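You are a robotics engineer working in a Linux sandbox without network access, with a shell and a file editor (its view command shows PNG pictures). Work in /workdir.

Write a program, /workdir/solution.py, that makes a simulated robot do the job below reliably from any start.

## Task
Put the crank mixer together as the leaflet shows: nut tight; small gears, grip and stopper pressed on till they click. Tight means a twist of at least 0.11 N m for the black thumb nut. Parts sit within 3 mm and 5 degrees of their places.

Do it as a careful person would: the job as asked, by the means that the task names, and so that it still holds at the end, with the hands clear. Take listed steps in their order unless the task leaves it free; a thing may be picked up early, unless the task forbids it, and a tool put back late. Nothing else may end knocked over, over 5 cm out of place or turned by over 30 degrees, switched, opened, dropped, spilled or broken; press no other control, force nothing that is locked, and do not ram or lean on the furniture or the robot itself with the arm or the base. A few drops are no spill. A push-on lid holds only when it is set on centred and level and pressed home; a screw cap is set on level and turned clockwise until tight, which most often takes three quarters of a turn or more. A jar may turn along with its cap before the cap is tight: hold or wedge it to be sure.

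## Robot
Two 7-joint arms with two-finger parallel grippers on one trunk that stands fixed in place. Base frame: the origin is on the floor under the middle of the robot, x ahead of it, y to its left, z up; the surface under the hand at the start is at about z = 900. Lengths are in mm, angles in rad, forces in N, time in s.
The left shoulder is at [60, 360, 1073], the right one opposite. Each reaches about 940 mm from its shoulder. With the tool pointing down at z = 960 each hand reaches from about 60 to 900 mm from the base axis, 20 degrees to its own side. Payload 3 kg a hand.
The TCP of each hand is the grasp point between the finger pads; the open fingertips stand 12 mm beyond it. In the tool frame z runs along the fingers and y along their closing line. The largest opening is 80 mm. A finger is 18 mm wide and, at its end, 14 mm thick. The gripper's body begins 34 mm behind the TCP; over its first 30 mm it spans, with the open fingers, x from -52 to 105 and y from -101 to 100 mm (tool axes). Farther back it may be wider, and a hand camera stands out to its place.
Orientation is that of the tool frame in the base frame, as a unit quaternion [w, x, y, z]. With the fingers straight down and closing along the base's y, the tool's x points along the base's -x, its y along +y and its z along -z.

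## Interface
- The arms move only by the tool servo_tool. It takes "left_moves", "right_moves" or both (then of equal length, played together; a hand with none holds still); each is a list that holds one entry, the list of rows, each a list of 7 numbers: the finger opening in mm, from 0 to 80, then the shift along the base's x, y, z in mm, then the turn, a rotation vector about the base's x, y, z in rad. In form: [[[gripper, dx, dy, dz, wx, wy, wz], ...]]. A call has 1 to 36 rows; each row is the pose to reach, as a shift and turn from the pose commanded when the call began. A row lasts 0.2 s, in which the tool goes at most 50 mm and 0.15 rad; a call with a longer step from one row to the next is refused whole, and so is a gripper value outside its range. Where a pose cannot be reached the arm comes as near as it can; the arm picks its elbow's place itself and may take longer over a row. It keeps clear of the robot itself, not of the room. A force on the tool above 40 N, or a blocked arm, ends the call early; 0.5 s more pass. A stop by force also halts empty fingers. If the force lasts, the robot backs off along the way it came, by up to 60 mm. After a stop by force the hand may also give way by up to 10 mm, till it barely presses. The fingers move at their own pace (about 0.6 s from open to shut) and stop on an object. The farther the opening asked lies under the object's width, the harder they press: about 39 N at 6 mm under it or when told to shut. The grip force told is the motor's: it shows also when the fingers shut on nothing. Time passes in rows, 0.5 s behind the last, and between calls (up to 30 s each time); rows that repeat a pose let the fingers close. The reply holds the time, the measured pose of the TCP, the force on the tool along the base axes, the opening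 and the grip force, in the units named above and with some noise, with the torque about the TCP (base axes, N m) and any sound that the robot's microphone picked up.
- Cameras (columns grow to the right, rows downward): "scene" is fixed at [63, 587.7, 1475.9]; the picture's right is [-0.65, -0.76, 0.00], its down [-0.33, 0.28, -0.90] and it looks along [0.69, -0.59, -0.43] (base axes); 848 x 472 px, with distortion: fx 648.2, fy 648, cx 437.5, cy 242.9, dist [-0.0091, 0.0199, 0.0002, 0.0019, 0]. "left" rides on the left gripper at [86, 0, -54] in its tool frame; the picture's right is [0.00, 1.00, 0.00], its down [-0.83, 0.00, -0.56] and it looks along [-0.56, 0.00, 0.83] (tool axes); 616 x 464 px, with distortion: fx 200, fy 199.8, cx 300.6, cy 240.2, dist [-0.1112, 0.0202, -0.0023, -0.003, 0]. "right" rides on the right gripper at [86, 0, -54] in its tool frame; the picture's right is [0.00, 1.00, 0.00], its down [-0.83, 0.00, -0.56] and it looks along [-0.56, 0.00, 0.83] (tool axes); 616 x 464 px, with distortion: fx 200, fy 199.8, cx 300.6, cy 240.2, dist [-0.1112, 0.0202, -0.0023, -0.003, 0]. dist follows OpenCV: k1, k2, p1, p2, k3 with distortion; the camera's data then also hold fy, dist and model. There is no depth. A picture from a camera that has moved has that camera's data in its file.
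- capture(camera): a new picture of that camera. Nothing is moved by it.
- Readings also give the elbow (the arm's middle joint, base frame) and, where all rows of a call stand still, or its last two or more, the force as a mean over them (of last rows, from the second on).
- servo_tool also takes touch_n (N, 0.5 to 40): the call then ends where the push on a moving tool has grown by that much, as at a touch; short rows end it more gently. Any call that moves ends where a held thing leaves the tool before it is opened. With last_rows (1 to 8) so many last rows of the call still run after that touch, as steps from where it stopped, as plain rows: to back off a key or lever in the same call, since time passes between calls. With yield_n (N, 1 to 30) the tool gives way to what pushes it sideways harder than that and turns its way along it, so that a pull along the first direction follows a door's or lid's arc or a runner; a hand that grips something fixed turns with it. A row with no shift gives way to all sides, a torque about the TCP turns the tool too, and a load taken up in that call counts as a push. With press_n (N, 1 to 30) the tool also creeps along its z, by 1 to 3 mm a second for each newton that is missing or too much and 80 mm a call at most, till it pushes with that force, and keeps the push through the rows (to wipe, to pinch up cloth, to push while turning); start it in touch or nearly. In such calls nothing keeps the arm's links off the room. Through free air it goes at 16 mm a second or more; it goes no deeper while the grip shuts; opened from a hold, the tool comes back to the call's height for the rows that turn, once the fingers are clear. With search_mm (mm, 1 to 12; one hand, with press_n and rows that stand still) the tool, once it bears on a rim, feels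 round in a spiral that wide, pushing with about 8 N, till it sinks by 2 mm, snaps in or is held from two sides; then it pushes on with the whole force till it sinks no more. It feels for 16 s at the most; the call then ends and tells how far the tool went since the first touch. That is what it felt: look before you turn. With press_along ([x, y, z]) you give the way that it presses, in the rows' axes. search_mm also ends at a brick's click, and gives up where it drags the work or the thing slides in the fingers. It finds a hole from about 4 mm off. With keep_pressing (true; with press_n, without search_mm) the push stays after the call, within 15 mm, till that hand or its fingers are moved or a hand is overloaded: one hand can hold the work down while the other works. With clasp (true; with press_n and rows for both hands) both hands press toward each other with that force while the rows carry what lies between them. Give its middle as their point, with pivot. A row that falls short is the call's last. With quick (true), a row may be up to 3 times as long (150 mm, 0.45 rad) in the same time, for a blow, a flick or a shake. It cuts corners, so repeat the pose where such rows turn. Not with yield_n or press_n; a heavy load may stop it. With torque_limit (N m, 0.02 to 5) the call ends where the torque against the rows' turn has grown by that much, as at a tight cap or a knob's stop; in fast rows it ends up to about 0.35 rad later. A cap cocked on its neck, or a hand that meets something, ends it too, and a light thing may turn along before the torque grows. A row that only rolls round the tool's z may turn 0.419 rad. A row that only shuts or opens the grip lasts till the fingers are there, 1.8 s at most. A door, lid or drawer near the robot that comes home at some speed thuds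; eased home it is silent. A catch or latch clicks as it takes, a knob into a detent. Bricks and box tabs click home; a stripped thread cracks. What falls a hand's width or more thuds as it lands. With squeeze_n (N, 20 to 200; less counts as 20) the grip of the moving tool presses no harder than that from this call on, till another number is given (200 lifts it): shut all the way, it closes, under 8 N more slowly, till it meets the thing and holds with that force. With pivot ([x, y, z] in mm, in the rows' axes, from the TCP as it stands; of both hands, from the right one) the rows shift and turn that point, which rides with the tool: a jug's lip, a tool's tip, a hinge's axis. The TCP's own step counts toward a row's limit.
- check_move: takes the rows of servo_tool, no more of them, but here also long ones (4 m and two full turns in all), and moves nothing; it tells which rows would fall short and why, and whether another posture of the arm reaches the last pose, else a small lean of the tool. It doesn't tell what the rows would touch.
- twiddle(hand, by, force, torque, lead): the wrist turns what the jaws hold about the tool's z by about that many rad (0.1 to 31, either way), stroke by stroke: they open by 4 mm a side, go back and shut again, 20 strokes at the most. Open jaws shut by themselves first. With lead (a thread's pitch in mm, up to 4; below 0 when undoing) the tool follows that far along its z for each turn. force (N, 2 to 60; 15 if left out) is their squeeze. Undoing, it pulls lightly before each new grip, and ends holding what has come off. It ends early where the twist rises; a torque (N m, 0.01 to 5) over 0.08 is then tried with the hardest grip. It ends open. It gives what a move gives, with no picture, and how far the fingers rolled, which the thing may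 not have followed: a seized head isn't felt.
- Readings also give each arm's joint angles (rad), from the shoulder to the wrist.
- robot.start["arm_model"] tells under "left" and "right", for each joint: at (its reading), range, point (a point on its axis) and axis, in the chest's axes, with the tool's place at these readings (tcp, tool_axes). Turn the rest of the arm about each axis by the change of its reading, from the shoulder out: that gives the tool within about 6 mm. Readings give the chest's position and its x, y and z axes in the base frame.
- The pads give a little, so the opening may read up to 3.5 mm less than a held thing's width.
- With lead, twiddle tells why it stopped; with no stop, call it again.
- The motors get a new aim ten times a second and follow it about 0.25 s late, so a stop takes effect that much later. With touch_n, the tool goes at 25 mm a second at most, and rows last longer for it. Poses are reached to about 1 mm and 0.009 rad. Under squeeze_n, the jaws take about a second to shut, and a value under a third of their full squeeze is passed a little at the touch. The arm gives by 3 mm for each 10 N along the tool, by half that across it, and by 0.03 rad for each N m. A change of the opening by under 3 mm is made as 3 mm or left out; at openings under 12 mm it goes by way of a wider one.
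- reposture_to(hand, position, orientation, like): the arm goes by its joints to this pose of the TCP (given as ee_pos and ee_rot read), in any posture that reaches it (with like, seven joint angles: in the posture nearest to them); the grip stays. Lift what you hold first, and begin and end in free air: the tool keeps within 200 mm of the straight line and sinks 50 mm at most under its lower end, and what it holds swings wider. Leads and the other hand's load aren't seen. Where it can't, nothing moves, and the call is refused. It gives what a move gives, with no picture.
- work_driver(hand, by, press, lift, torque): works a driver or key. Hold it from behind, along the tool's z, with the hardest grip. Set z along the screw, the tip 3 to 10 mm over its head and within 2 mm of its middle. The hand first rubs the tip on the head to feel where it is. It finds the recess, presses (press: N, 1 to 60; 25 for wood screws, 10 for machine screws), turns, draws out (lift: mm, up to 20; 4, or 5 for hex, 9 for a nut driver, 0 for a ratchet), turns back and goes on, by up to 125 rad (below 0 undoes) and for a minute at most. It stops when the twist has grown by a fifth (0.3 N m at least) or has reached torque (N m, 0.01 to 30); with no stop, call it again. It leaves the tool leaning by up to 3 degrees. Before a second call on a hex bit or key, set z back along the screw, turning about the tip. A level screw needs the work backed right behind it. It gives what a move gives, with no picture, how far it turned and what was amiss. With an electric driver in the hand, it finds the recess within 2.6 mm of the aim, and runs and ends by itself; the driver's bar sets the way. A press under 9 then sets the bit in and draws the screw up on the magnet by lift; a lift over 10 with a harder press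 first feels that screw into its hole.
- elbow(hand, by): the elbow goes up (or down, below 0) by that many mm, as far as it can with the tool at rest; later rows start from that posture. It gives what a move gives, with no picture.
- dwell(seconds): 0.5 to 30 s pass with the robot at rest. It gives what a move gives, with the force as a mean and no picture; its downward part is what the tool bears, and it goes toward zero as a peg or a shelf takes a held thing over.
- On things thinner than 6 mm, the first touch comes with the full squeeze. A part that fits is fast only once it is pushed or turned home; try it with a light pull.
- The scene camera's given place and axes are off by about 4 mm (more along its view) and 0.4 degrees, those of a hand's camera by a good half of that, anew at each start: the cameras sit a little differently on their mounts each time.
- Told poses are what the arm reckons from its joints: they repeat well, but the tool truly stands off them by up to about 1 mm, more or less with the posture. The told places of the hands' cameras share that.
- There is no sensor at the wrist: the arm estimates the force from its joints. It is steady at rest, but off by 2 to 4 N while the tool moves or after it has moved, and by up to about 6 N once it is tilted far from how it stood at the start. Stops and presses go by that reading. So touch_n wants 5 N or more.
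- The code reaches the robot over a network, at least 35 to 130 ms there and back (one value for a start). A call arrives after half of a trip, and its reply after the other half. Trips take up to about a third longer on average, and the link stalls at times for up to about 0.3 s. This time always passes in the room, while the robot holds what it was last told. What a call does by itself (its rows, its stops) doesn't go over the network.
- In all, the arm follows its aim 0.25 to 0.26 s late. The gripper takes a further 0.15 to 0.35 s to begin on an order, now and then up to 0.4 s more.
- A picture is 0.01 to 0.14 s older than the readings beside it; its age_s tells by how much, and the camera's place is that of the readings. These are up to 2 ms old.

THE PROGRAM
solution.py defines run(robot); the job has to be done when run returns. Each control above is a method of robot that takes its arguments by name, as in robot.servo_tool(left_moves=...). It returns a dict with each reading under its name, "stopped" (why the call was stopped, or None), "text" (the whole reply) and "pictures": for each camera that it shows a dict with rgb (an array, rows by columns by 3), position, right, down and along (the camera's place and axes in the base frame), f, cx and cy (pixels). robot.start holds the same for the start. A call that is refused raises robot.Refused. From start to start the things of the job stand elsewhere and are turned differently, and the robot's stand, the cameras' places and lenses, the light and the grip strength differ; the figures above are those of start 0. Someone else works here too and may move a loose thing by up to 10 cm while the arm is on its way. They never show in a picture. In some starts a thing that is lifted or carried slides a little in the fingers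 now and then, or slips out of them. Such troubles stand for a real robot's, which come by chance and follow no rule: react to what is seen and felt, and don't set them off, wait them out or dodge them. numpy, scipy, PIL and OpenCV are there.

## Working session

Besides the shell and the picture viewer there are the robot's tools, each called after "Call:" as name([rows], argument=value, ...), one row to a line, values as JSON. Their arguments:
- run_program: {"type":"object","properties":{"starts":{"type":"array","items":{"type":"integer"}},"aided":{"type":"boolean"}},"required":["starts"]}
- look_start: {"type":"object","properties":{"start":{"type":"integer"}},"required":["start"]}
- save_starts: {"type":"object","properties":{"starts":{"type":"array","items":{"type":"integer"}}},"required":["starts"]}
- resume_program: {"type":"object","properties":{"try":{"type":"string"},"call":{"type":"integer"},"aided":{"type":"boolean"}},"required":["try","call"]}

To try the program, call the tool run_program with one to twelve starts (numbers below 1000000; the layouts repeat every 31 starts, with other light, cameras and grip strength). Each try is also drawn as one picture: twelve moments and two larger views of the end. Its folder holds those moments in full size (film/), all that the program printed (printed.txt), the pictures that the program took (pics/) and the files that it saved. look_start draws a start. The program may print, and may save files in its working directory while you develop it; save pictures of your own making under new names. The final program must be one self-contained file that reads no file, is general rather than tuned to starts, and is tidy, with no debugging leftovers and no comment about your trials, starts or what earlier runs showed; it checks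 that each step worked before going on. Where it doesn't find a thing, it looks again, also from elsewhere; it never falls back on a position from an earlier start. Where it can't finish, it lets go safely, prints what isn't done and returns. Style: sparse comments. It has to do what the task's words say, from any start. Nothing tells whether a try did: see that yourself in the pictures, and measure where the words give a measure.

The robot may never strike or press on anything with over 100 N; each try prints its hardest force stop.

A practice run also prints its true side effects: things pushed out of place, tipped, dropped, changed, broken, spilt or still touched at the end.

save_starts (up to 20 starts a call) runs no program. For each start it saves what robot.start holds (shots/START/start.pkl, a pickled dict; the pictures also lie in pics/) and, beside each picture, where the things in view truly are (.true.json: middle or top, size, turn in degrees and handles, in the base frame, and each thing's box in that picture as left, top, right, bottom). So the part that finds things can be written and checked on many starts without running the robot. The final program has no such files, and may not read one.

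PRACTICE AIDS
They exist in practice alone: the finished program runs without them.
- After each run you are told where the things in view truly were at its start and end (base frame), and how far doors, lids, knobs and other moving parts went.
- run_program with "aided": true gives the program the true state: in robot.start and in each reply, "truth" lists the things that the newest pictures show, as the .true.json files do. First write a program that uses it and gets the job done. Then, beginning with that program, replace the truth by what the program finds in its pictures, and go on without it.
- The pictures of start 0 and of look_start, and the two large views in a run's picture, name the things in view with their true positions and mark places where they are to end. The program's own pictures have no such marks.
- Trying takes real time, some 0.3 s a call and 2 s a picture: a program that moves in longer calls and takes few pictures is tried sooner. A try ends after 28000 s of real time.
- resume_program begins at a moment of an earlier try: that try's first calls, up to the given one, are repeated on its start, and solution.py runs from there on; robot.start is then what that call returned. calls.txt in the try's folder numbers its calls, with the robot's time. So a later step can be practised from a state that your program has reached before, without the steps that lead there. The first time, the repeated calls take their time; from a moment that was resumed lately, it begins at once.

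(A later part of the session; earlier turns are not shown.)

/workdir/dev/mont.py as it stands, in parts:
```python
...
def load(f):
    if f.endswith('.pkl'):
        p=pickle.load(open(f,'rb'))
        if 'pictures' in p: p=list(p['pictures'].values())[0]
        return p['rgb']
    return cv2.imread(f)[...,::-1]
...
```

View /workdir/pics/m2.png

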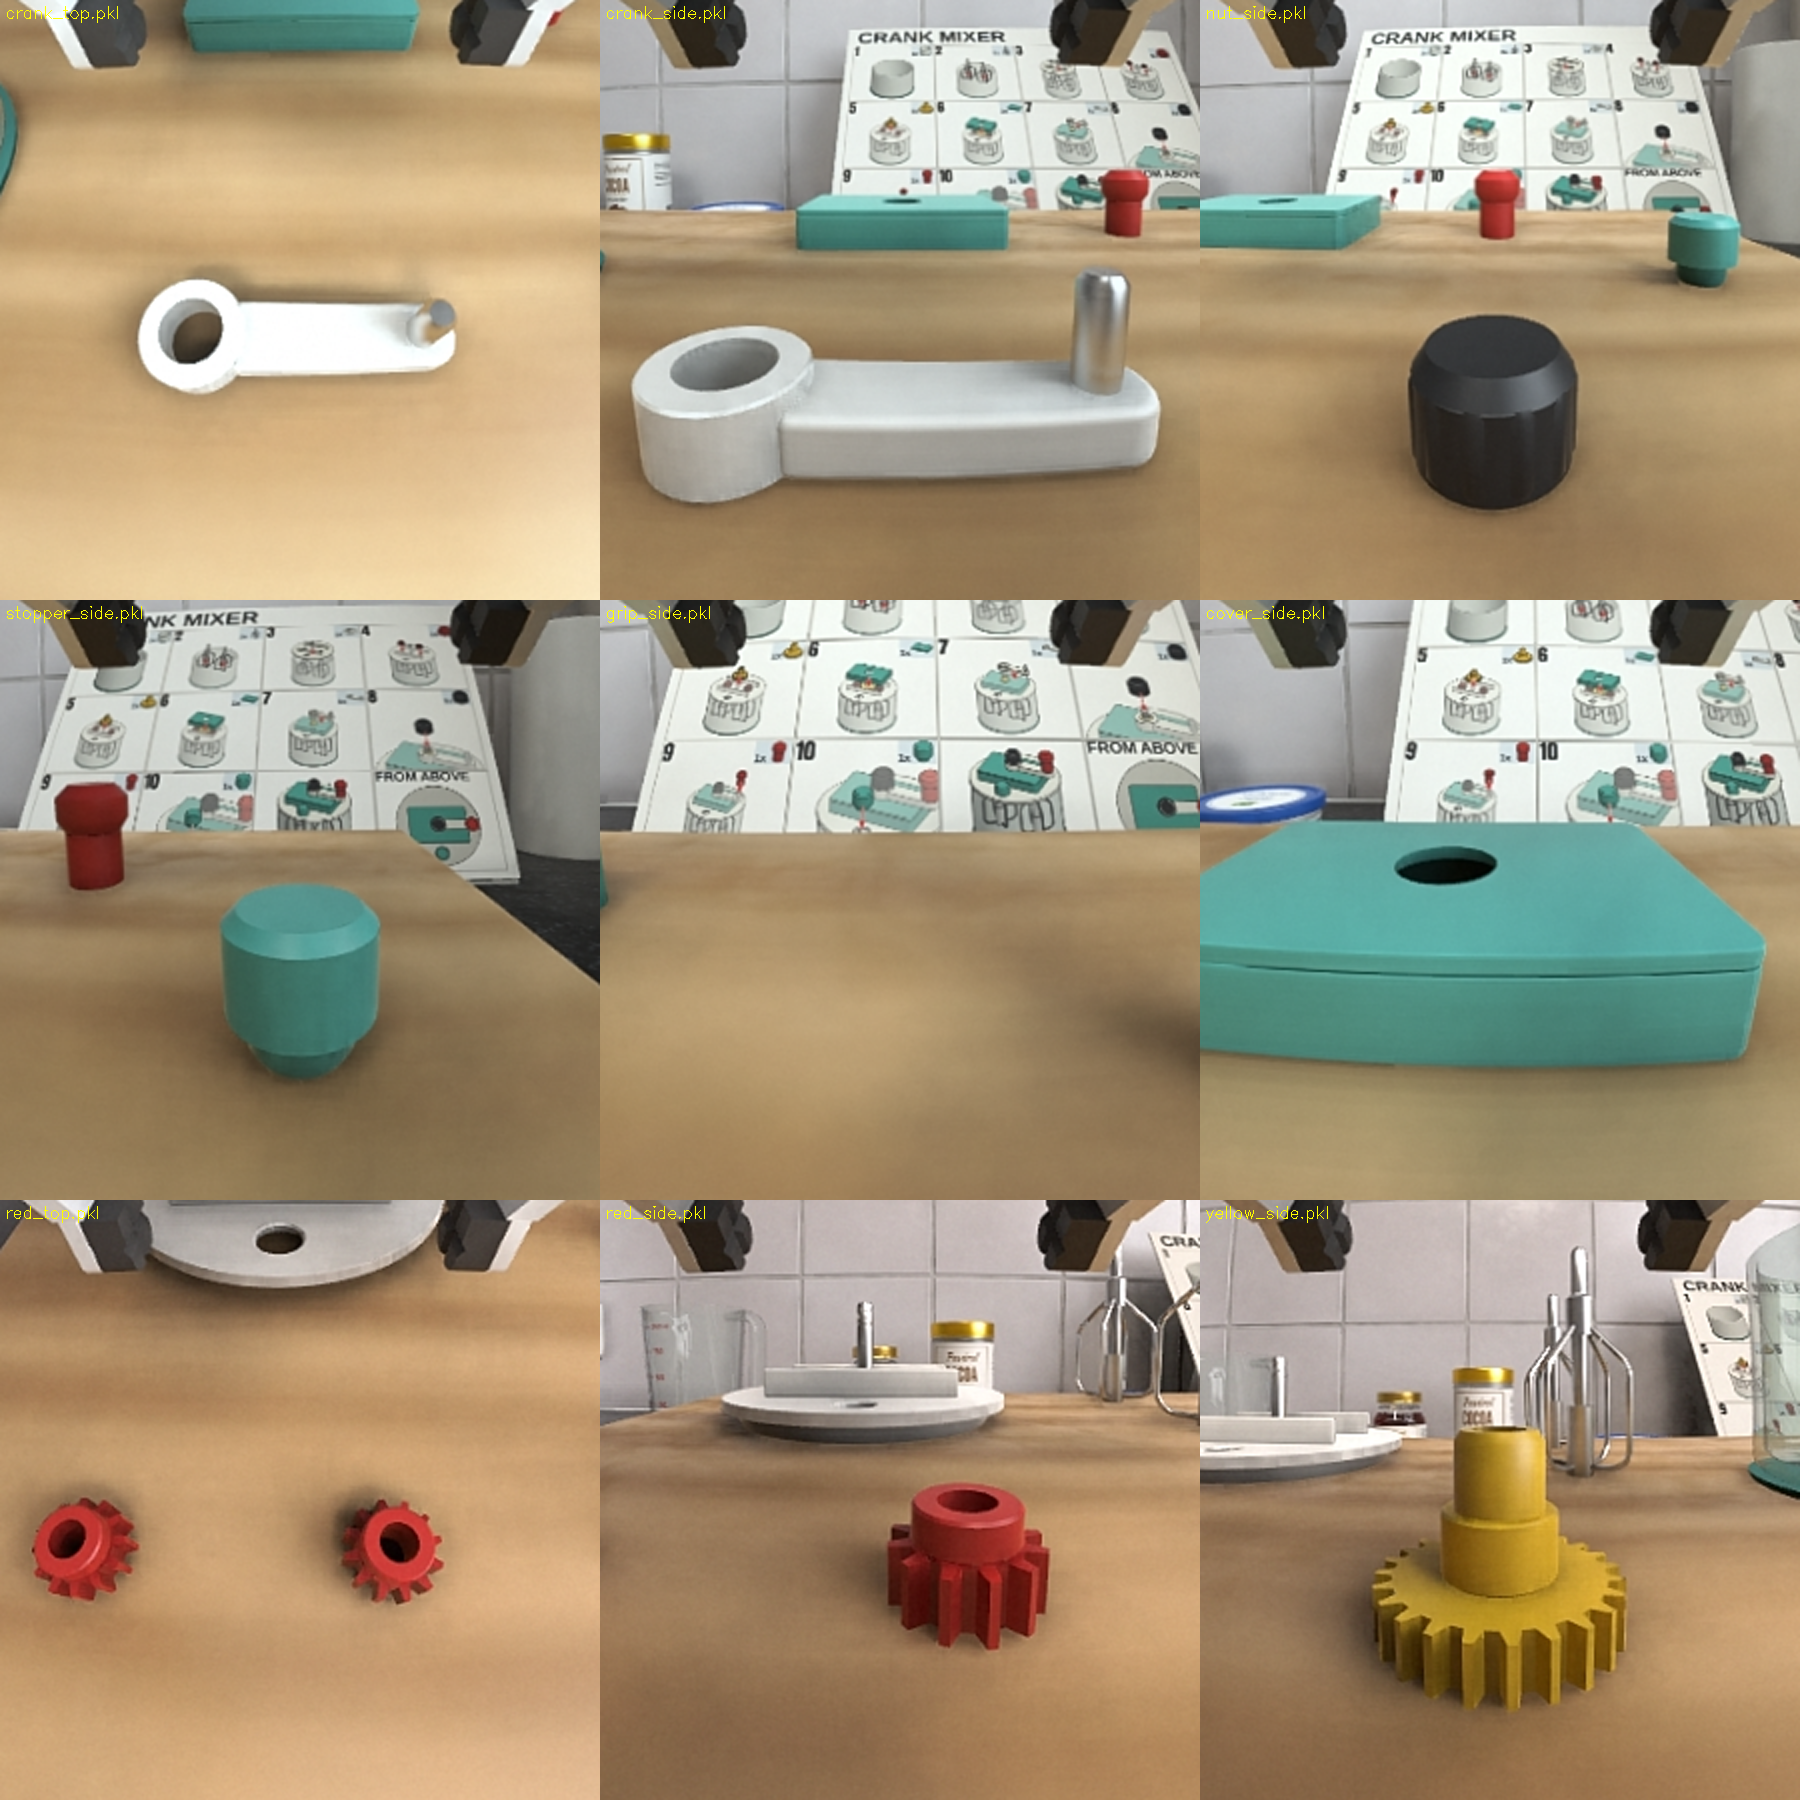

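View /workdir/pics/m3.png

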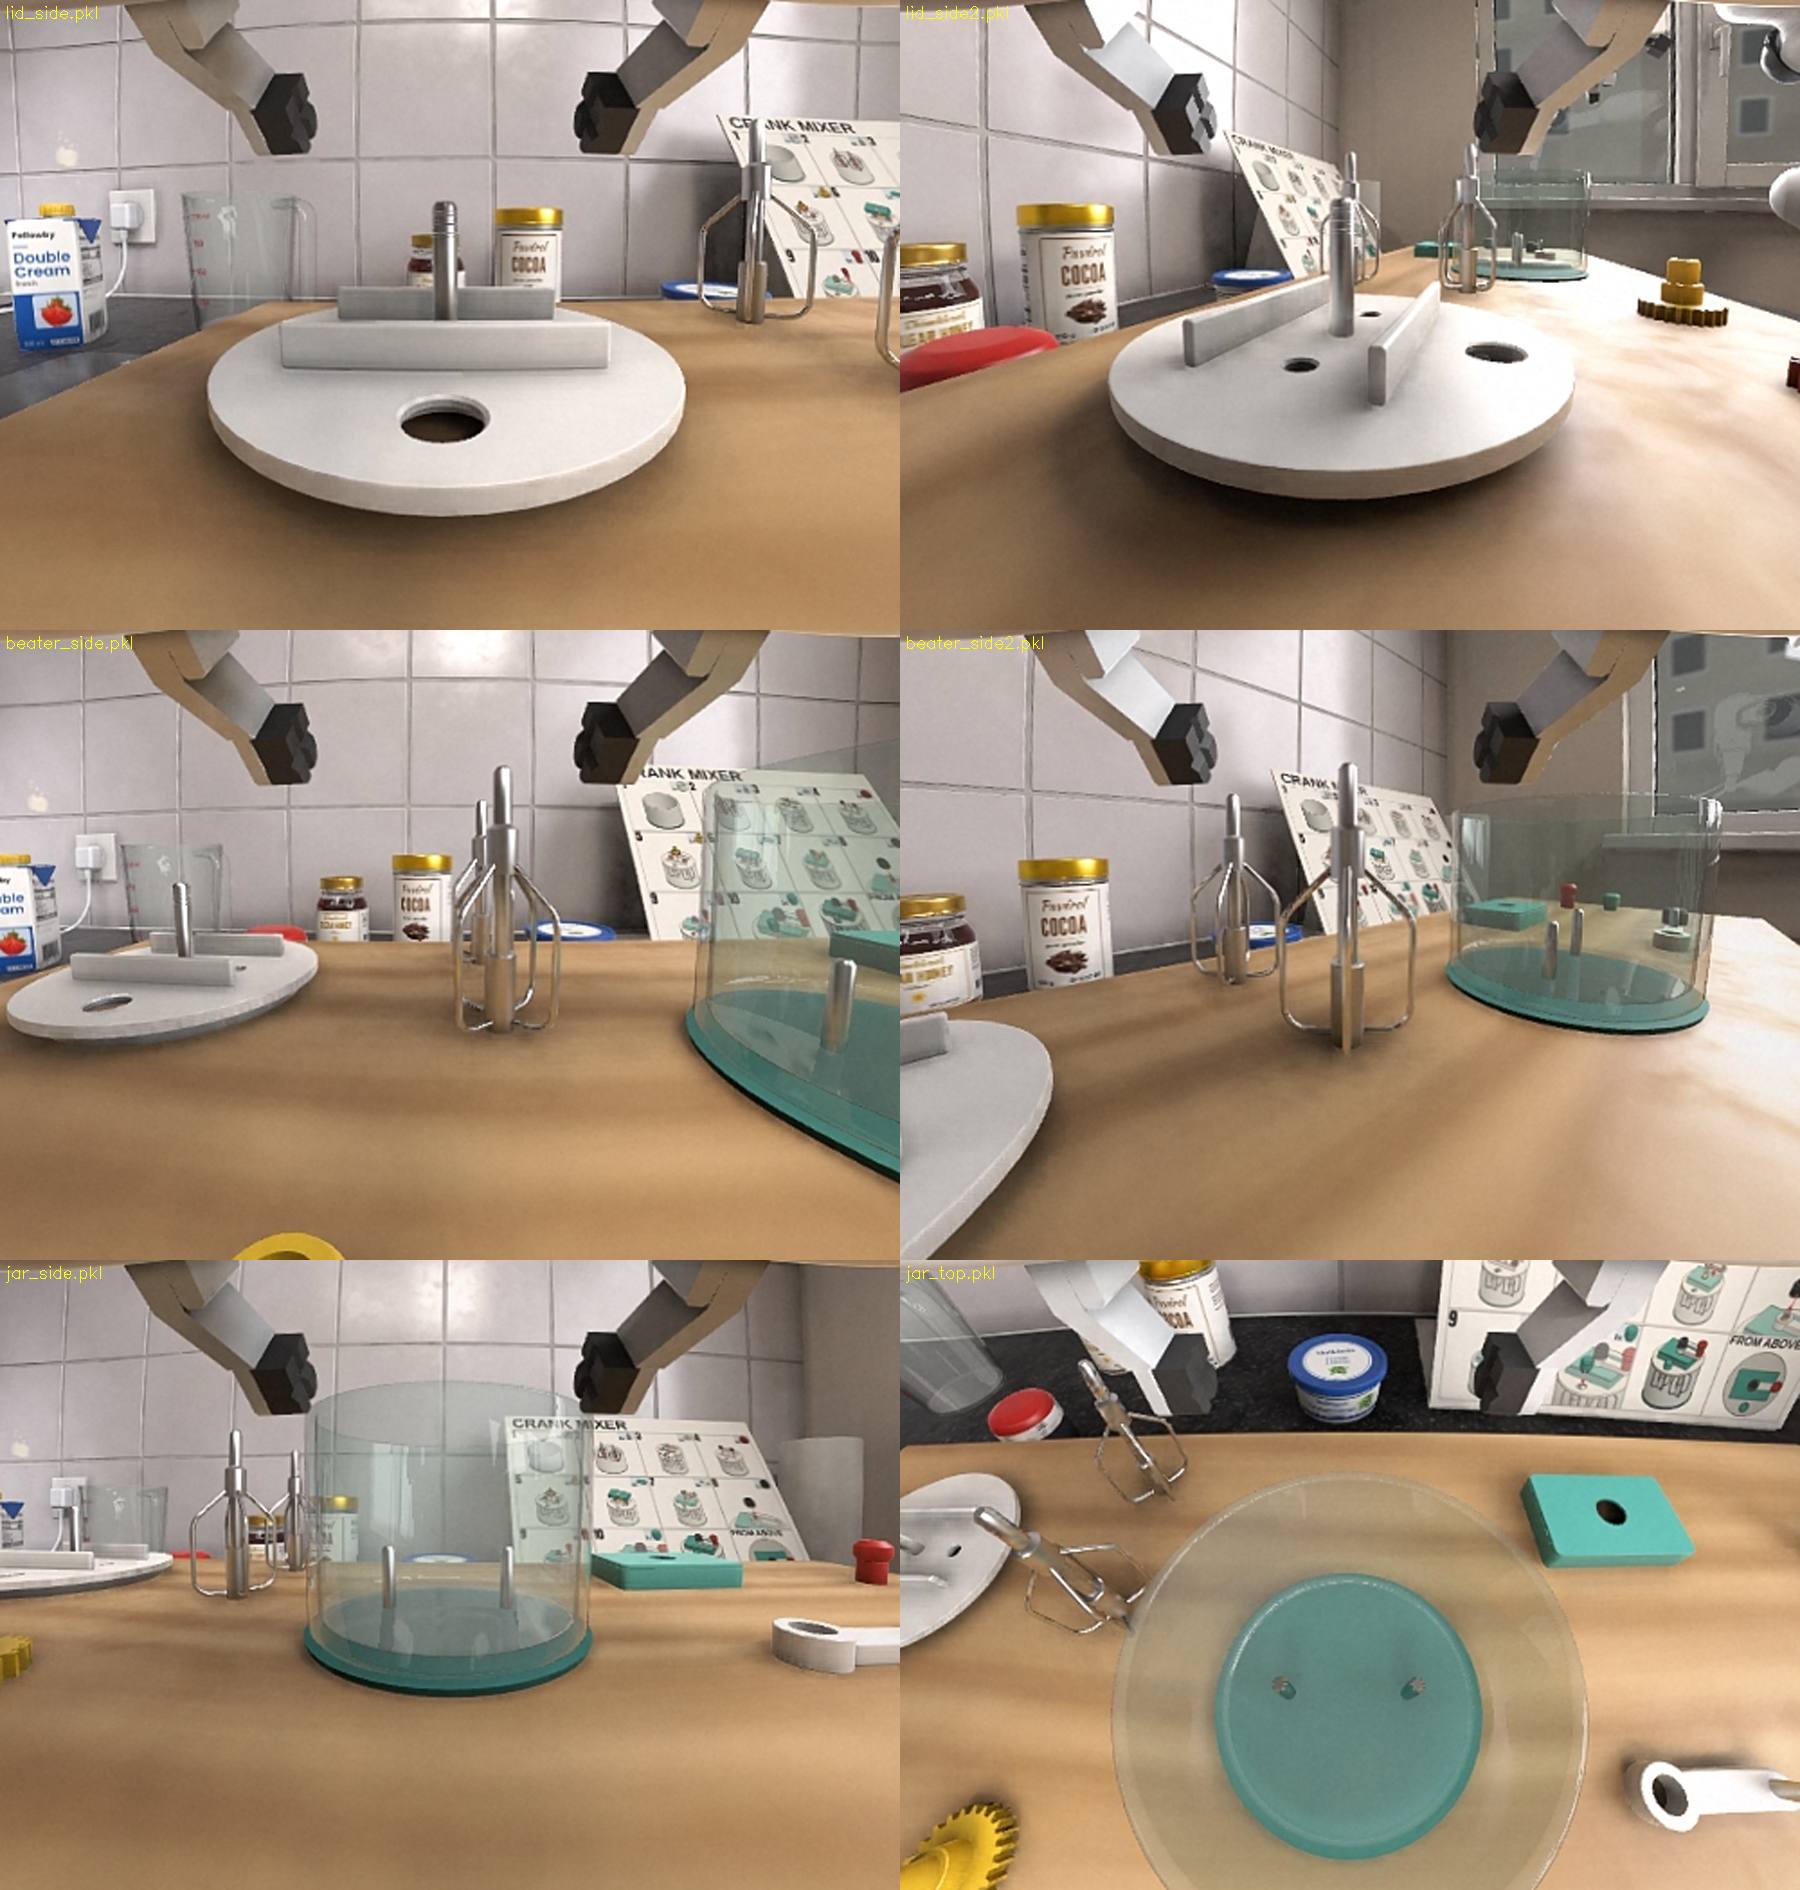

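```bash
cd /workdir; cat > dev/cam.py <<'E'
import numpy as np, cv2, pickle
from scipy.spatial.transform import Rotation as Rot
from scipy.optimize import least_squares
class View:
    def __init__(s, pic, fix=np.zeros(6)):
        s.rgb = pic['rgb']; s.img = pic['rgb'].astype(np.float32)
        A = np.array([pic['right'], pic['down'], pic['along']], float).T
        u, _, vt = np.linalg.svd(A); s.R0 = u @ vt; s.p0 = np.array(pic['position'], float)
        s.f = np.array([pic['f'], pic.get('fy', pic['f'])]); s.c = np.array([pic['cx'], pic['cy']]); s.dist = np.array(pic.get('dist', np.zeros(5)), float)
        s.mount(fix)
    def mount(s, fix):
        s.p = s.p0 + s.R0 @ fix[:3]; s.R = s.R0 @ Rot.from_rotvec(fix[3:]).as_matrix(); return s
    def warp(s, x, y):
        k1, k2, p1, p2, k3 = s.dist; r2 = x * x + y * y
        k = 1 + r2 * (k1 + r2 * (k2 + r2 * k3))
        return x * k + 2 * p1 * x * y + p2 * (r2 + 2 * x * x), y * k + p1 * (r2 + 2 * y * y) + 2 * p2 * x * y
    def px(s, P):
        q = (np.asarray(P, float) - s.p) @ s.R; z = np.maximum(q[..., 2], 1e-3)
        return np.stack(s.warp(np.clip(q[..., 0] / z, -9, 9), np.clip(q[..., 1] / z, -9, 9)), -1) * s.f + s.c
    def ray(s, uv):
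        t = (np.asarray(uv, float) - s.c) / s.f; q = t.copy()
        for _ in range(25): q = q + t - np.stack(s.warp(q[..., 0], q[..., 1]), -1)
        return np.concatenate([q, np.ones_like(q[..., :1])], -1) @ s.R.T
    def hit(s, uv, z):
        d = s.ray(uv); return s.p + d * ((z - s.p[2]) / d[..., 2])[..., None]
    def sample(s, P, img=None):
        uv = s.px(P).astype(np.float32)
        return cv2.remap(s.img if img is None else img, uv[..., 0], uv[..., 1], cv2.INTER_CUBIC)
def loadv(f, fix=np.zeros(6)):
    r = pickle.load(open(f, 'rb')); v = View(list(r['pictures'].values())[0], fix); v.rep = r; return v
def calib(views, z=900., verbose=True):
    c = np.mean([v.hit([300, 200], z) for v in views], 0)
    xs = np.arange(-200, 200, 0.8); X, Y = np.meshgrid(xs + c[0], xs + c[1], indexing='ij'); G = np.stack([X, Y, np.full_like(X, z)], -1)
    par = np.r_[np.zeros(6), z]
    for it in range(2):
        G[..., 2] = par[6]; ims = []; oks = []
        for v in views:
            v.mount(par[:6]); g = v.sample(G).mean(2); uv = v.px(G)
            ims.append(cv2.GaussianBlur(g, (0, 0), 1.0) - cv2.GaussianBlur(g, (0, 0), 5))
            oks.append((uv[..., 0] > 40) & (uv[..., 0] < 570) & (uv[..., 1] > 10) & (uv[..., 1] < 285))
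        M = []; h = 16; m = 10
        for i in range(len(views)):
            for j in range(i):
                A = []; B = []
                for a in range(h + m, len(xs) - h - m, 24):
                    for b in range(h + m, len(xs) - h - m, 24):
                        if not (oks[i][a - h:a + h, b - h:b + h].all() and oks[j][a - h:a + h, b - h:b + h].all()): continue
                        r = cv2.matchTemplate(ims[j][a - h - m:a + h + m + 1, b - h - m:b + h + m + 1], ims[i][a - h:a + h + 1, b - h:b + h + 1], cv2.TM_CCOEFF_NORMED)
                        _, mx, _, (x, y) = cv2.minMaxLoc(r)
                        if mx < 0.7 or not (0 < x < 2 * m and 0 < y < 2 * m): continue
                        dx = 0.5 * (r[y, x - 1] - r[y, x + 1]) / (r[y, x - 1] - 2 * mx + r[y, x + 1]); dy = 0.5 * (r[y - 1, x] - r[y + 1, x]) / (r[y - 1, x] - 2 * mx + r[y + 1, x])
                        A.append(G[a, b]); B.append(G[a, b] + 0.8 * np.array([y + dy - m, x + dx - m, 0]))
                if A: M.append((i, j, views[i].px(np.array(A)), views[j].px(np.array(B))))
        def res(p):
            for v in views: v.mount(p[:6])
            return np.concatenate([(views[i].hit(a, p[6]) - views[j].hit(b, p[6]))[:, :2].ravel() for i, j, a, b in M])
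        o = least_squares(res, par, loss='cauchy', f_scale=0.3, x_scale=[1, 1, 1, .01, .01, .01, 1]); par = o.x
    if verbose: print('n', len(o.fun), 'med', np.median(np.abs(o.fun)).round(3), par[:3].round(2), np.degrees(par[3:6]).round(3), par[6].round(2))
    return par[:6]
E
python3 - <<'E'
import sys;sys.path.insert(0,'dev')
from cam import *
d='runs/007_start27/'
F={}
for h in ('left','right'):
    V=[loadv(d+f'cal_{h}_{k}.pkl') for k in range(7)]
    F[h]=calib(V)
    calib(V[:3]); calib(V[3:]); calib([V[i] for i in (1,2,3)])
pickle.dump(F,open('dev/fix27.pkl','wb'))
E
```

```text
n 8452 med 0.109 [-0.87  0.05 -3.17] [-0.16   0.097 -0.095] 900.45
n 1006 med 0.074 [ -21.56  121.49 -163.34] [ -0.188   8.518 -12.202] 1119.66
n 2594 med 0.066 [-1.31 -0.03 -3.58] [-0.138  0.162 -0.172] 899.73
n 1154 med 0.066 [-1.06  0.01 -2.74] [-0.2    0.134  0.027] 900.85
n 8426 med 0.101 [-0.25  0.16  3.49] [-0.345  0.22   0.138] 900.33Traceback (most recent call last):
  File "<stdin>", line 8, in <module>
  File "/workdir/dev/cam.py", line 57, in calib
    o = least_squares(res, par, loss='cauchy', f_scale=0.3, x_scale=[1, 1, 1, .01, .01, .01, 1]); par = o.x
    return func(*args, **kwargs)
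    vector_fun = VectorFunction(
        fun_wrapped,
    ...<6 lines>...
        workers=workers
    )
    self._update_fun()
    ~~~~~~~~~~~~~~~~^^
    self.f = self.fun_wrapped(xp_copy(self.x))
             ~~~~~~~~~~~~~~~~^^^^^^^^^^^^^^^^^
    return np.atleast_1d(self.fun(x))
                         ~~~~~~~~^^^
    return self.f(x, *self.args, **self.kwargs)
           ~~~~~~^^^^^^^^^^^^^^^^^^^^^^^^^^^^^^
  File "/workdir/dev/cam.py", line 56, in res
    return np.concatenate([(views[i].hit(a, p[6]) - views[j].hit(b, p[6]))[:, :2].ravel() for i, j, a, b in M])
           ~~~~~~~~~~~~~~^^^^^^^^^^^^^^^^^^^^^^^^^^^^^^^^^^^^^^^^^^^^^^^^^^^^^^^^^^^^^^^^^^^^^^^^^^^^^^^^^^^^^^
ValueError: need at least one array to concatenate
```

```bash
cd /workdir; cat > dev/meas.py <<'E'
import sys;sys.path.insert(0,'dev')
from cam import *
def grid(v,o,eu,ev,ur,vr,s=10,title='',step=5,gamma=1):
    us=np.arange(ur[0],ur[1],1/s); vs=np.arange(vr[1],vr[0],-1/s)
    U,W=np.meshgrid(us,vs); P=np.array(o,float)+U[...,None]*np.array(eu,float)+W[...,None]*np.array(ev,float)
    im=(255*(np.clip(v.sample(P),0,255)/255)**gamma).astype(np.uint8)[...,::-1].copy(); ov=im.copy()
    for u in range(int(np.ceil(ur[0]/step))*step,int(ur[1]),step):
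        x=int(round((u-ur[0])*s)); cv2.line(ov,(x,0),(x,im.shape[0]),(255,0,0),1); cv2.putText(im,str(u),(x+1,im.shape[0]-4),0,0.4,(255,0,0),1)
    for w in range(int(np.ceil(vr[0]/step))*step,int(vr[1]),step):
        y=int(round((vr[1]-w)*s)); cv2.line(ov,(0,y),(im.shape[1],y),(255,0,0),1); cv2.putText(im,str(w),(1,y-2),0,0.4,(255,0,0),1)
    im=cv2.addWeighted(im,.65,ov,.35,0); cv2.putText(im,title,(30,15),0,0.5,(0,0,255),1)
    return im
def prof(v,c,ur,vr,s=10,title='',**k):
    d=np.array([c[0]-v.p[0],c[1]-v.p[1],0]); d/=np.linalg.norm(d)
    return grid(v,[c[0],c[1],964],np.cross(d,[0,0,1]),[0,0,1],ur,vr,s,title,**k)
def top(v,c,z,ur,vr,s=10,title='',**k):
    return grid(v,[c[0],c[1],964+z],[0,-1,0],[1,0,0],ur,vr,s,title,**k)
def pack(rows,out):
    R=[]
    for r in rows:
        H=max(i.shape[0] for i in r); R.append(np.hstack([cv2.copyMakeBorder(i,0,H-i.shape[0],0,4,0) for i in r]))
    W=max(i.shape[1] for i in R); cv2.imwrite(out,np.vstack([cv2.copyMakeBorder(i,0,4,0,W-i.shape[1],0) for i in R]))
E
python3 - <<'E'
import sys;sys.path.insert(0,'dev')
from meas import *
d='runs/007_start27/'
F={h:calib([loadv(d+f'cal_{h}_{k}.pkl') for k in range(7)]) for h in ('left','right')}
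pickle.dump(F,open('dev/fix27.pkl','wb'))
L=lambda n:loadv(d+n+'.pkl',F['left']); R=lambda n:loadv(d+n+'.pkl',F['right'])
pack([[prof(L('beater_side2'),(700,165),(-30,30),(-3,103),10,'beater'),prof(L('lid_side'),(730,315),(-15,15),(0,60),14,'post'),prof(L('yellow_side'),(590,200),(-20,20),(-8,35),14,'yellow'),prof(L('jar_side'),(660,40),(15,35),(-3,35),12,'pin')],
[prof(L('red_side'),(590,290),(-12,12),(-6,18),14,'red'),prof(R('nut_side'),(615,-230),(-14,14),(-8,24),13,'nut'),prof(R('stopper_side'),(685,-295),(-14,14),(-5,26),13,'stopper'),prof(R('nut_side'),(685,-295),(-14,14),(-5,26),13,'stopper'),prof(R('stopper_side'),(755,-230),(-14,14),(-4,36),12,'grip')]],'pics/m.png')
E
```

```text
n 8452 med 0.109 [-0.87  0.05 -3.17] [-0.16   0.097 -0.095] 900.45
n 8426 med 0.101 [-0.25  0.16  3.49] [-0.345  0.22   0.138] 900.33
```

View /workdir/pics/m.png

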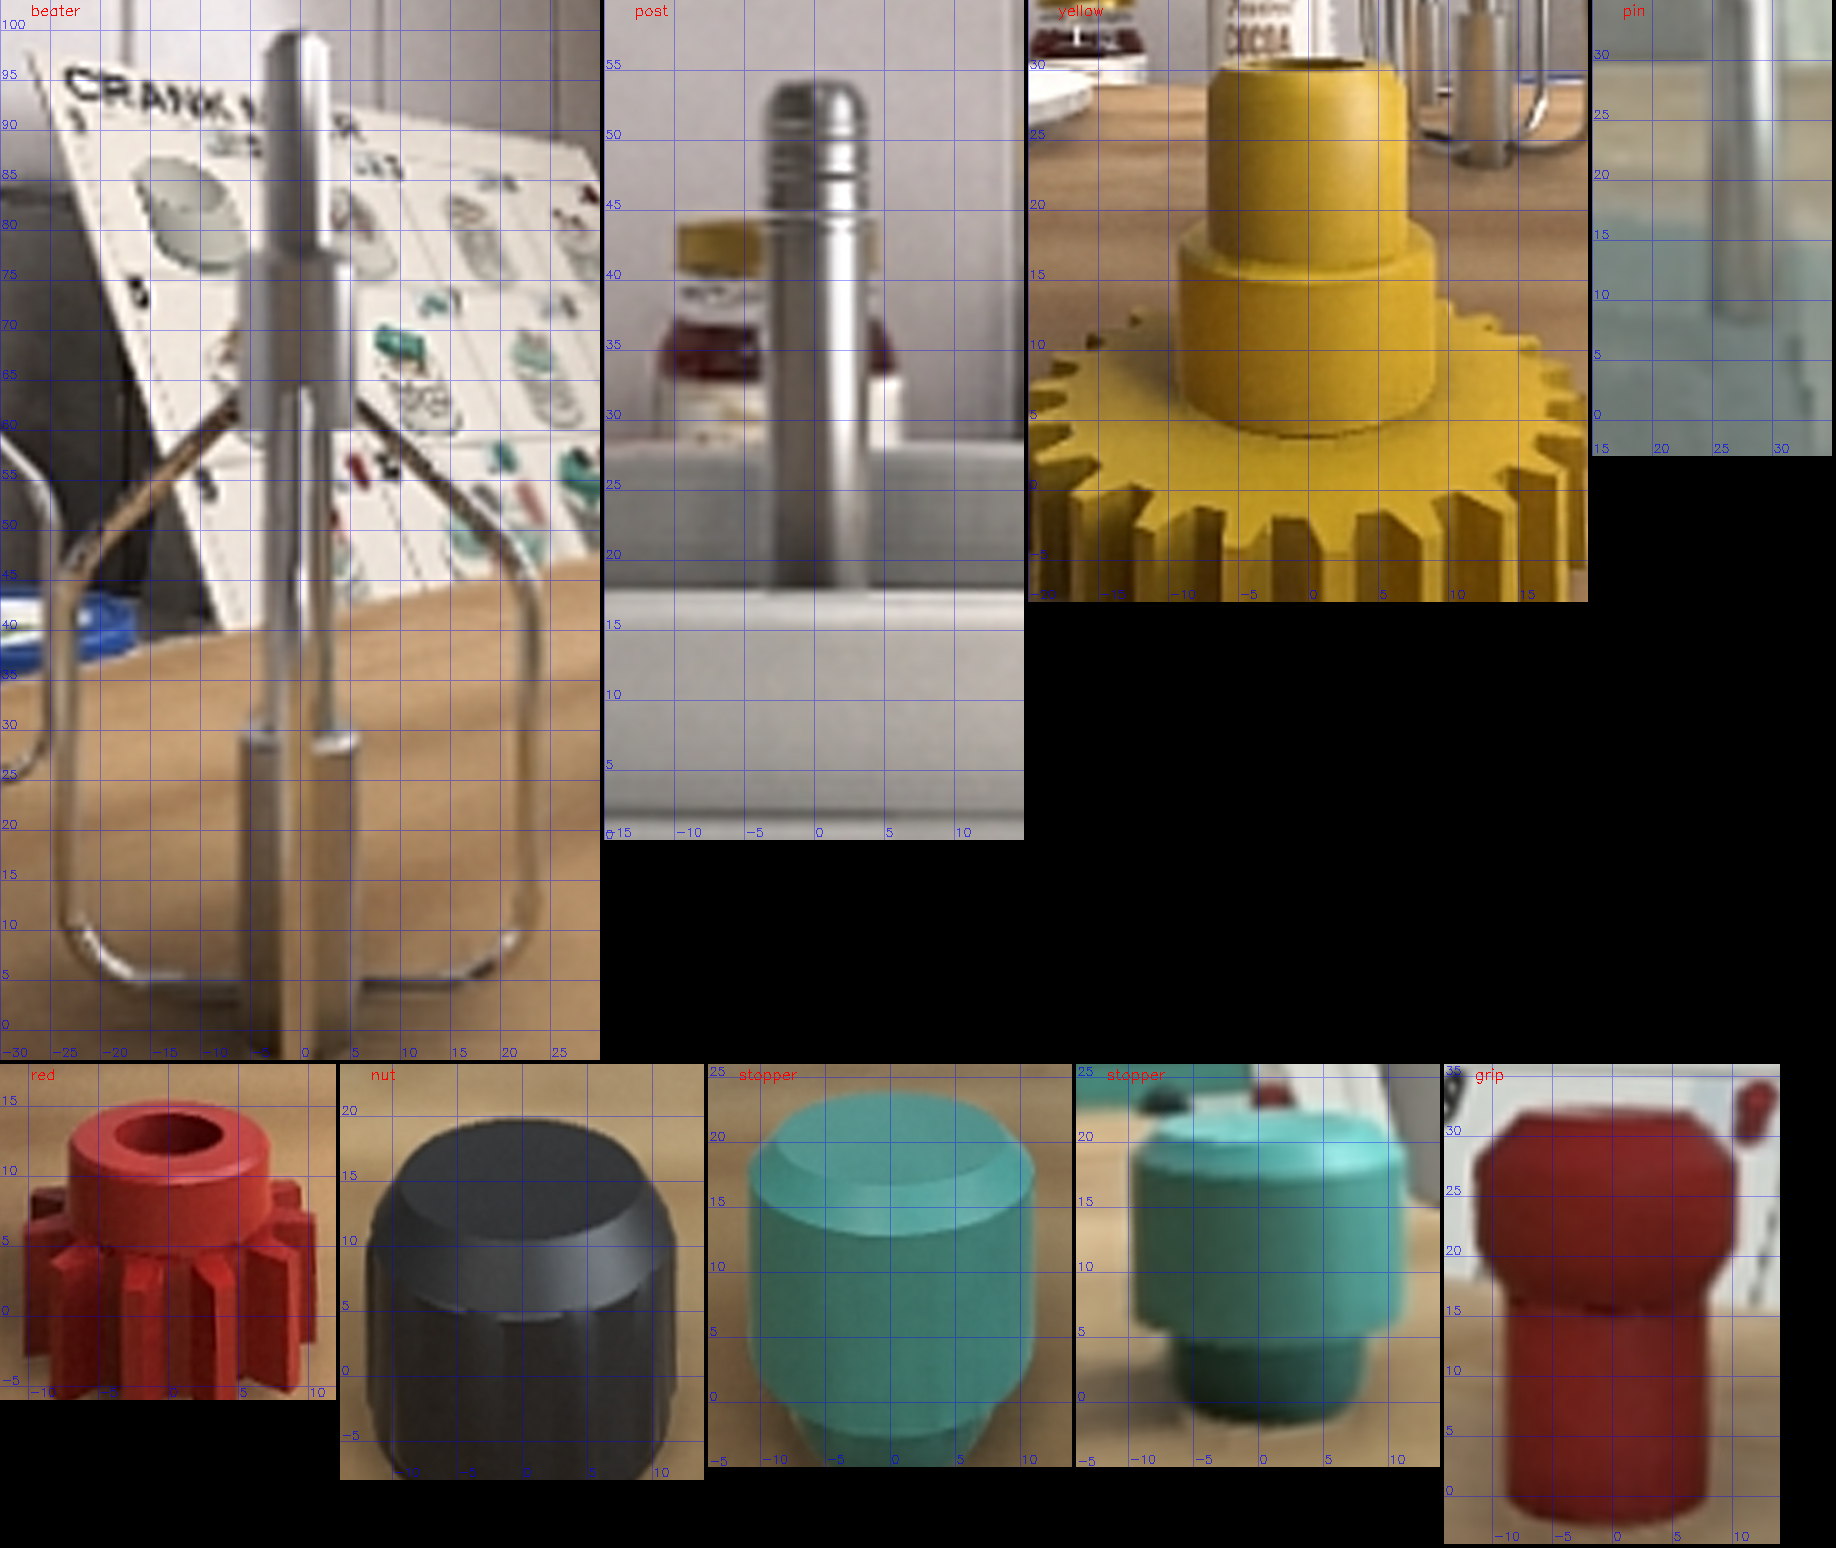

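```bash
cd /workdir; python3 - <<'E'
import sys;sys.path.insert(0,'dev')
from meas import *
d='runs/007_start27/'
F=pickle.load(open('dev/fix27.pkl','rb'))
L=lambda n:loadv(d+n+'.pkl',F['left']); R=lambda n:loadv(d+n+'.pkl',F['right'])
pack([[top(L('lid_top'),(730,315),12,(-68,68),(-68,68),5,'lid z12',10,2),top(L('lid_side'),(730,315),12,(-68,68),(-68,68),5,'lid z12',10,2),grid(L('lid_side'),[730-25,315,964],[0,-1,0],[0,0,1],(-50,0),(-5,35),9,'rib x-25')],
[top(R('cover_top'),(755,-120),17,(-50,50),(-35,35),6,'cover z17'),top(R('crank_top'),(615,-120),12,(-42,42),(-15,15),8,'crank z12',5,2),grid(L('jar_side'),[660,40,964],[0,-1,0],[0,0,1],(10,70),(-3,100),5,'jar')],
[grid(R('crank_side'),[615,-120,964],[0,-1,0],[0,0,1],(-42,42),(-10,30),9,'crank'),top(L('red_top'),(590,290),8,(-13,13),(-13,13),14,'red z8'),top(L('yellow_top'),(590,200),8,(-23,23),(-23,23),9,'y z8')]],'pics/m.png')
E
```

```text
Traceback (most recent call last):
  File "<stdin>", line 6, in <module>
TypeError: top() takes from 5 to 7 positional arguments but 9 were given
```

View /workdir/pics/m.png

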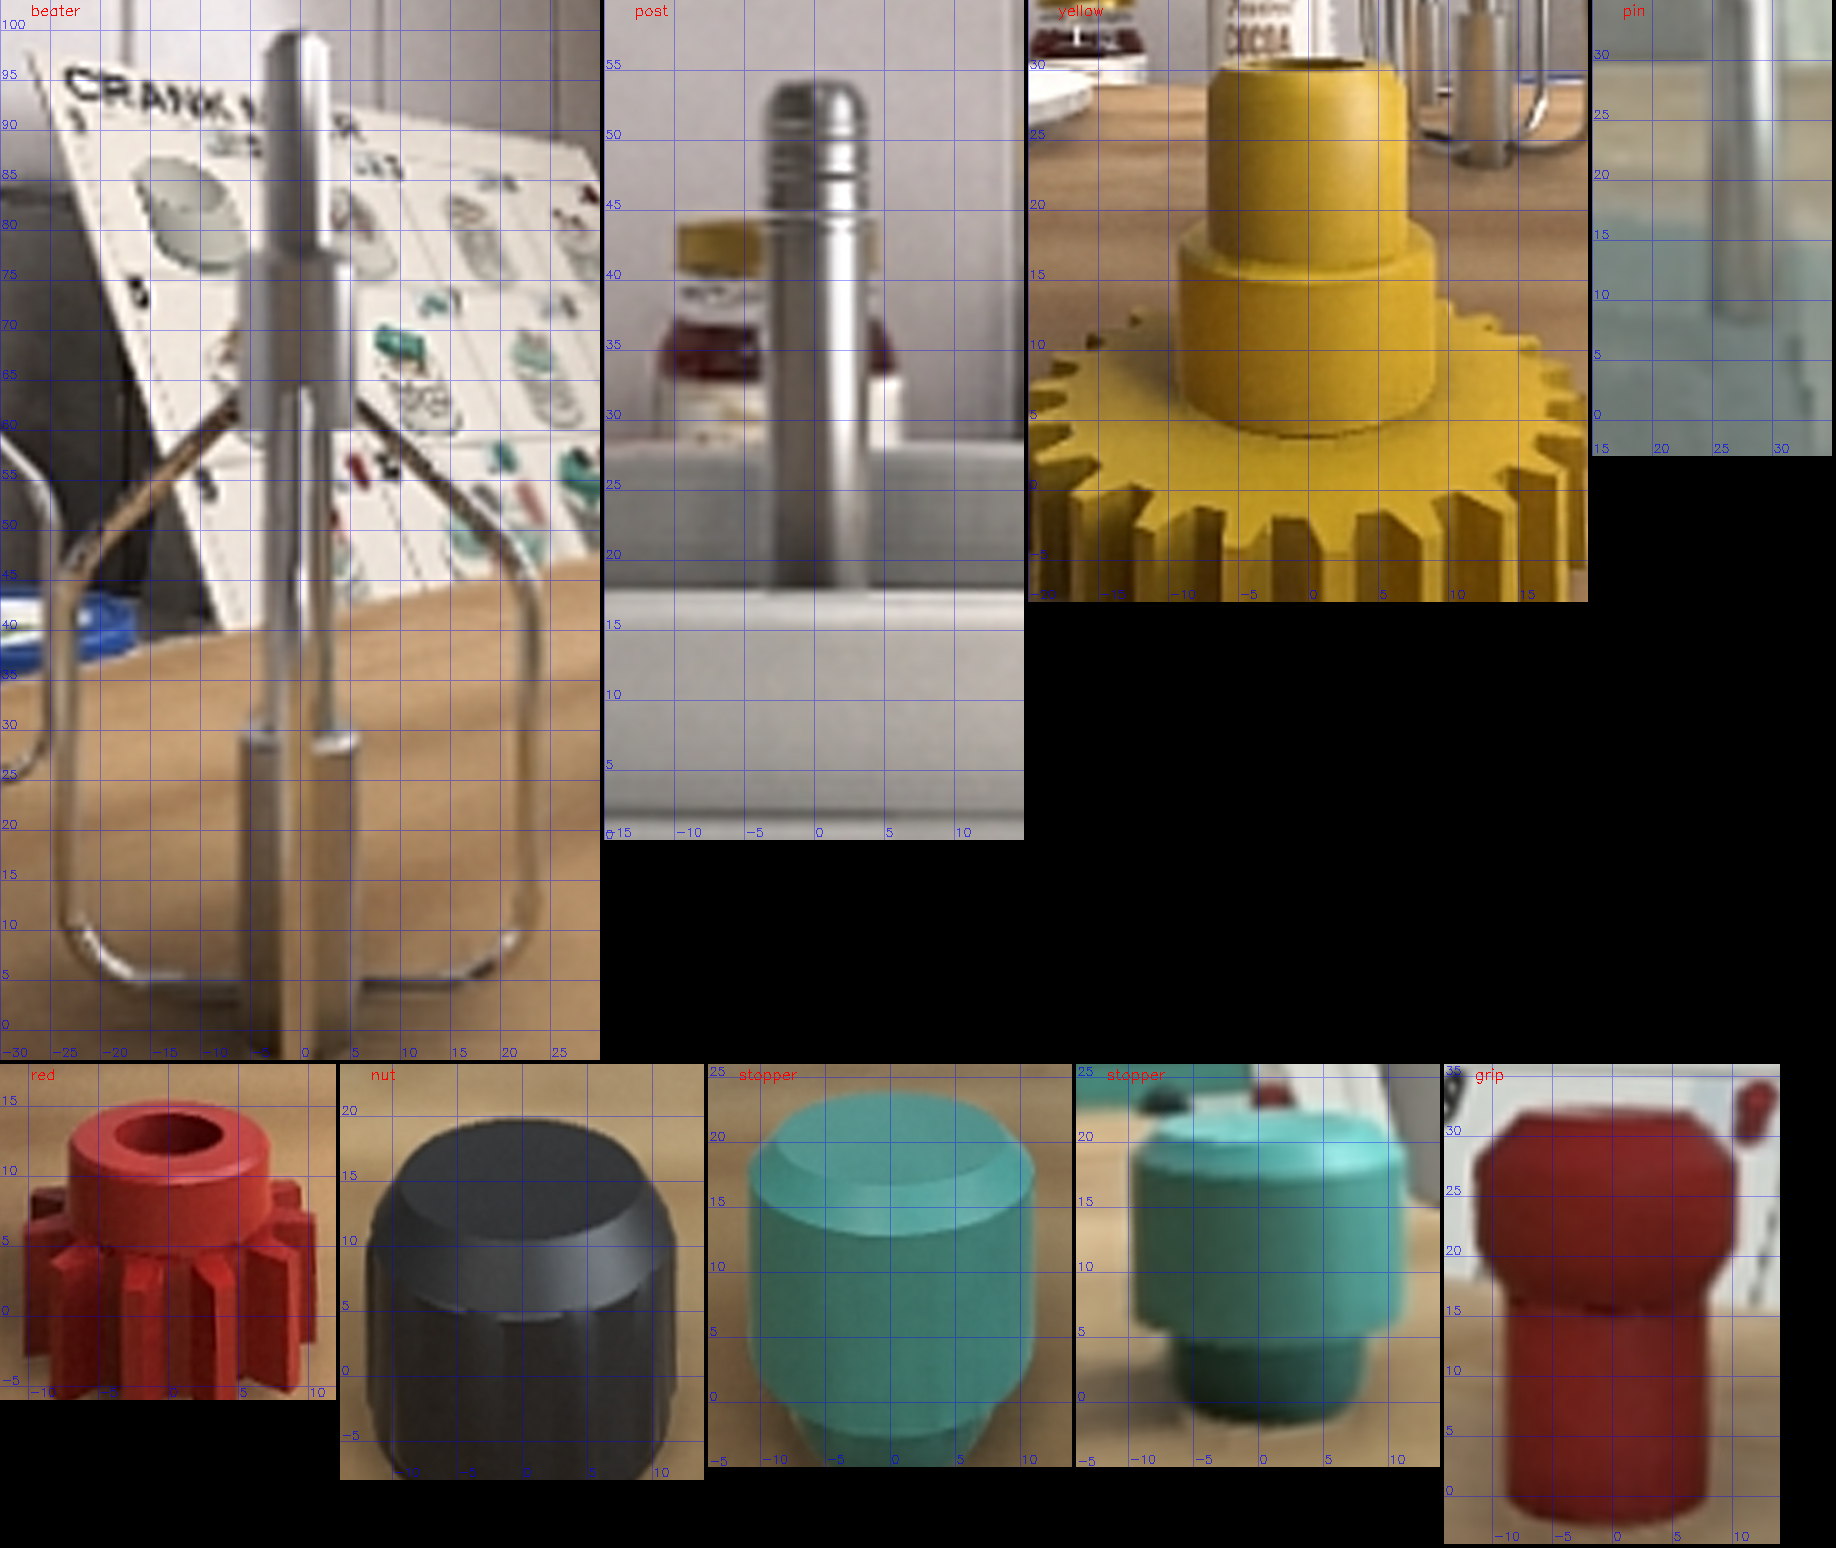

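```bash
cd /workdir; python3 - <<'E'
import sys;sys.path.insert(0,'dev')
from meas import *
d='runs/007_start27/'
F=pickle.load(open('dev/fix27.pkl','rb'))
L=lambda n:loadv(d+n+'.pkl',F['left']); R=lambda n:loadv(d+n+'.pkl',F['right'])
pack([[top(L('lid_top'),(730,315),12,(-68,68),(-68,68),5,'lid z12',step=10,gamma=2),top(L('lid_side'),(730,315),12,(-68,68),(-68,68),5,'lid z12',step=10,gamma=2),grid(L('lid_side'),[730-25,315,964],[0,-1,0],[0,0,1],(-50,0),(-5,35),9,'rib x-25')],
[top(R('cover_top'),(755,-120),17,(-50,50),(-35,35),6,'cover z17'),top(R('crank_top'),(615,-120),12,(-42,42),(-15,15),8,'crank z12',gamma=2),grid(L('jar_side'),[660,40,964],[0,-1,0],[0,0,1],(10,70),(-3,100),5,'jar')],
[grid(R('crank_side'),[615,-120,964],[0,-1,0],[0,0,1],(-42,42),(-10,30),9,'crank'),top(L('red_top'),(590,290),8,(-13,13),(-13,13),14,'red z8'),top(L('yellow_top'),(590,200),8,(-23,23),(-23,23),9,'y z8')]],'pics/m.png')
E
```

```text
(no output)
```

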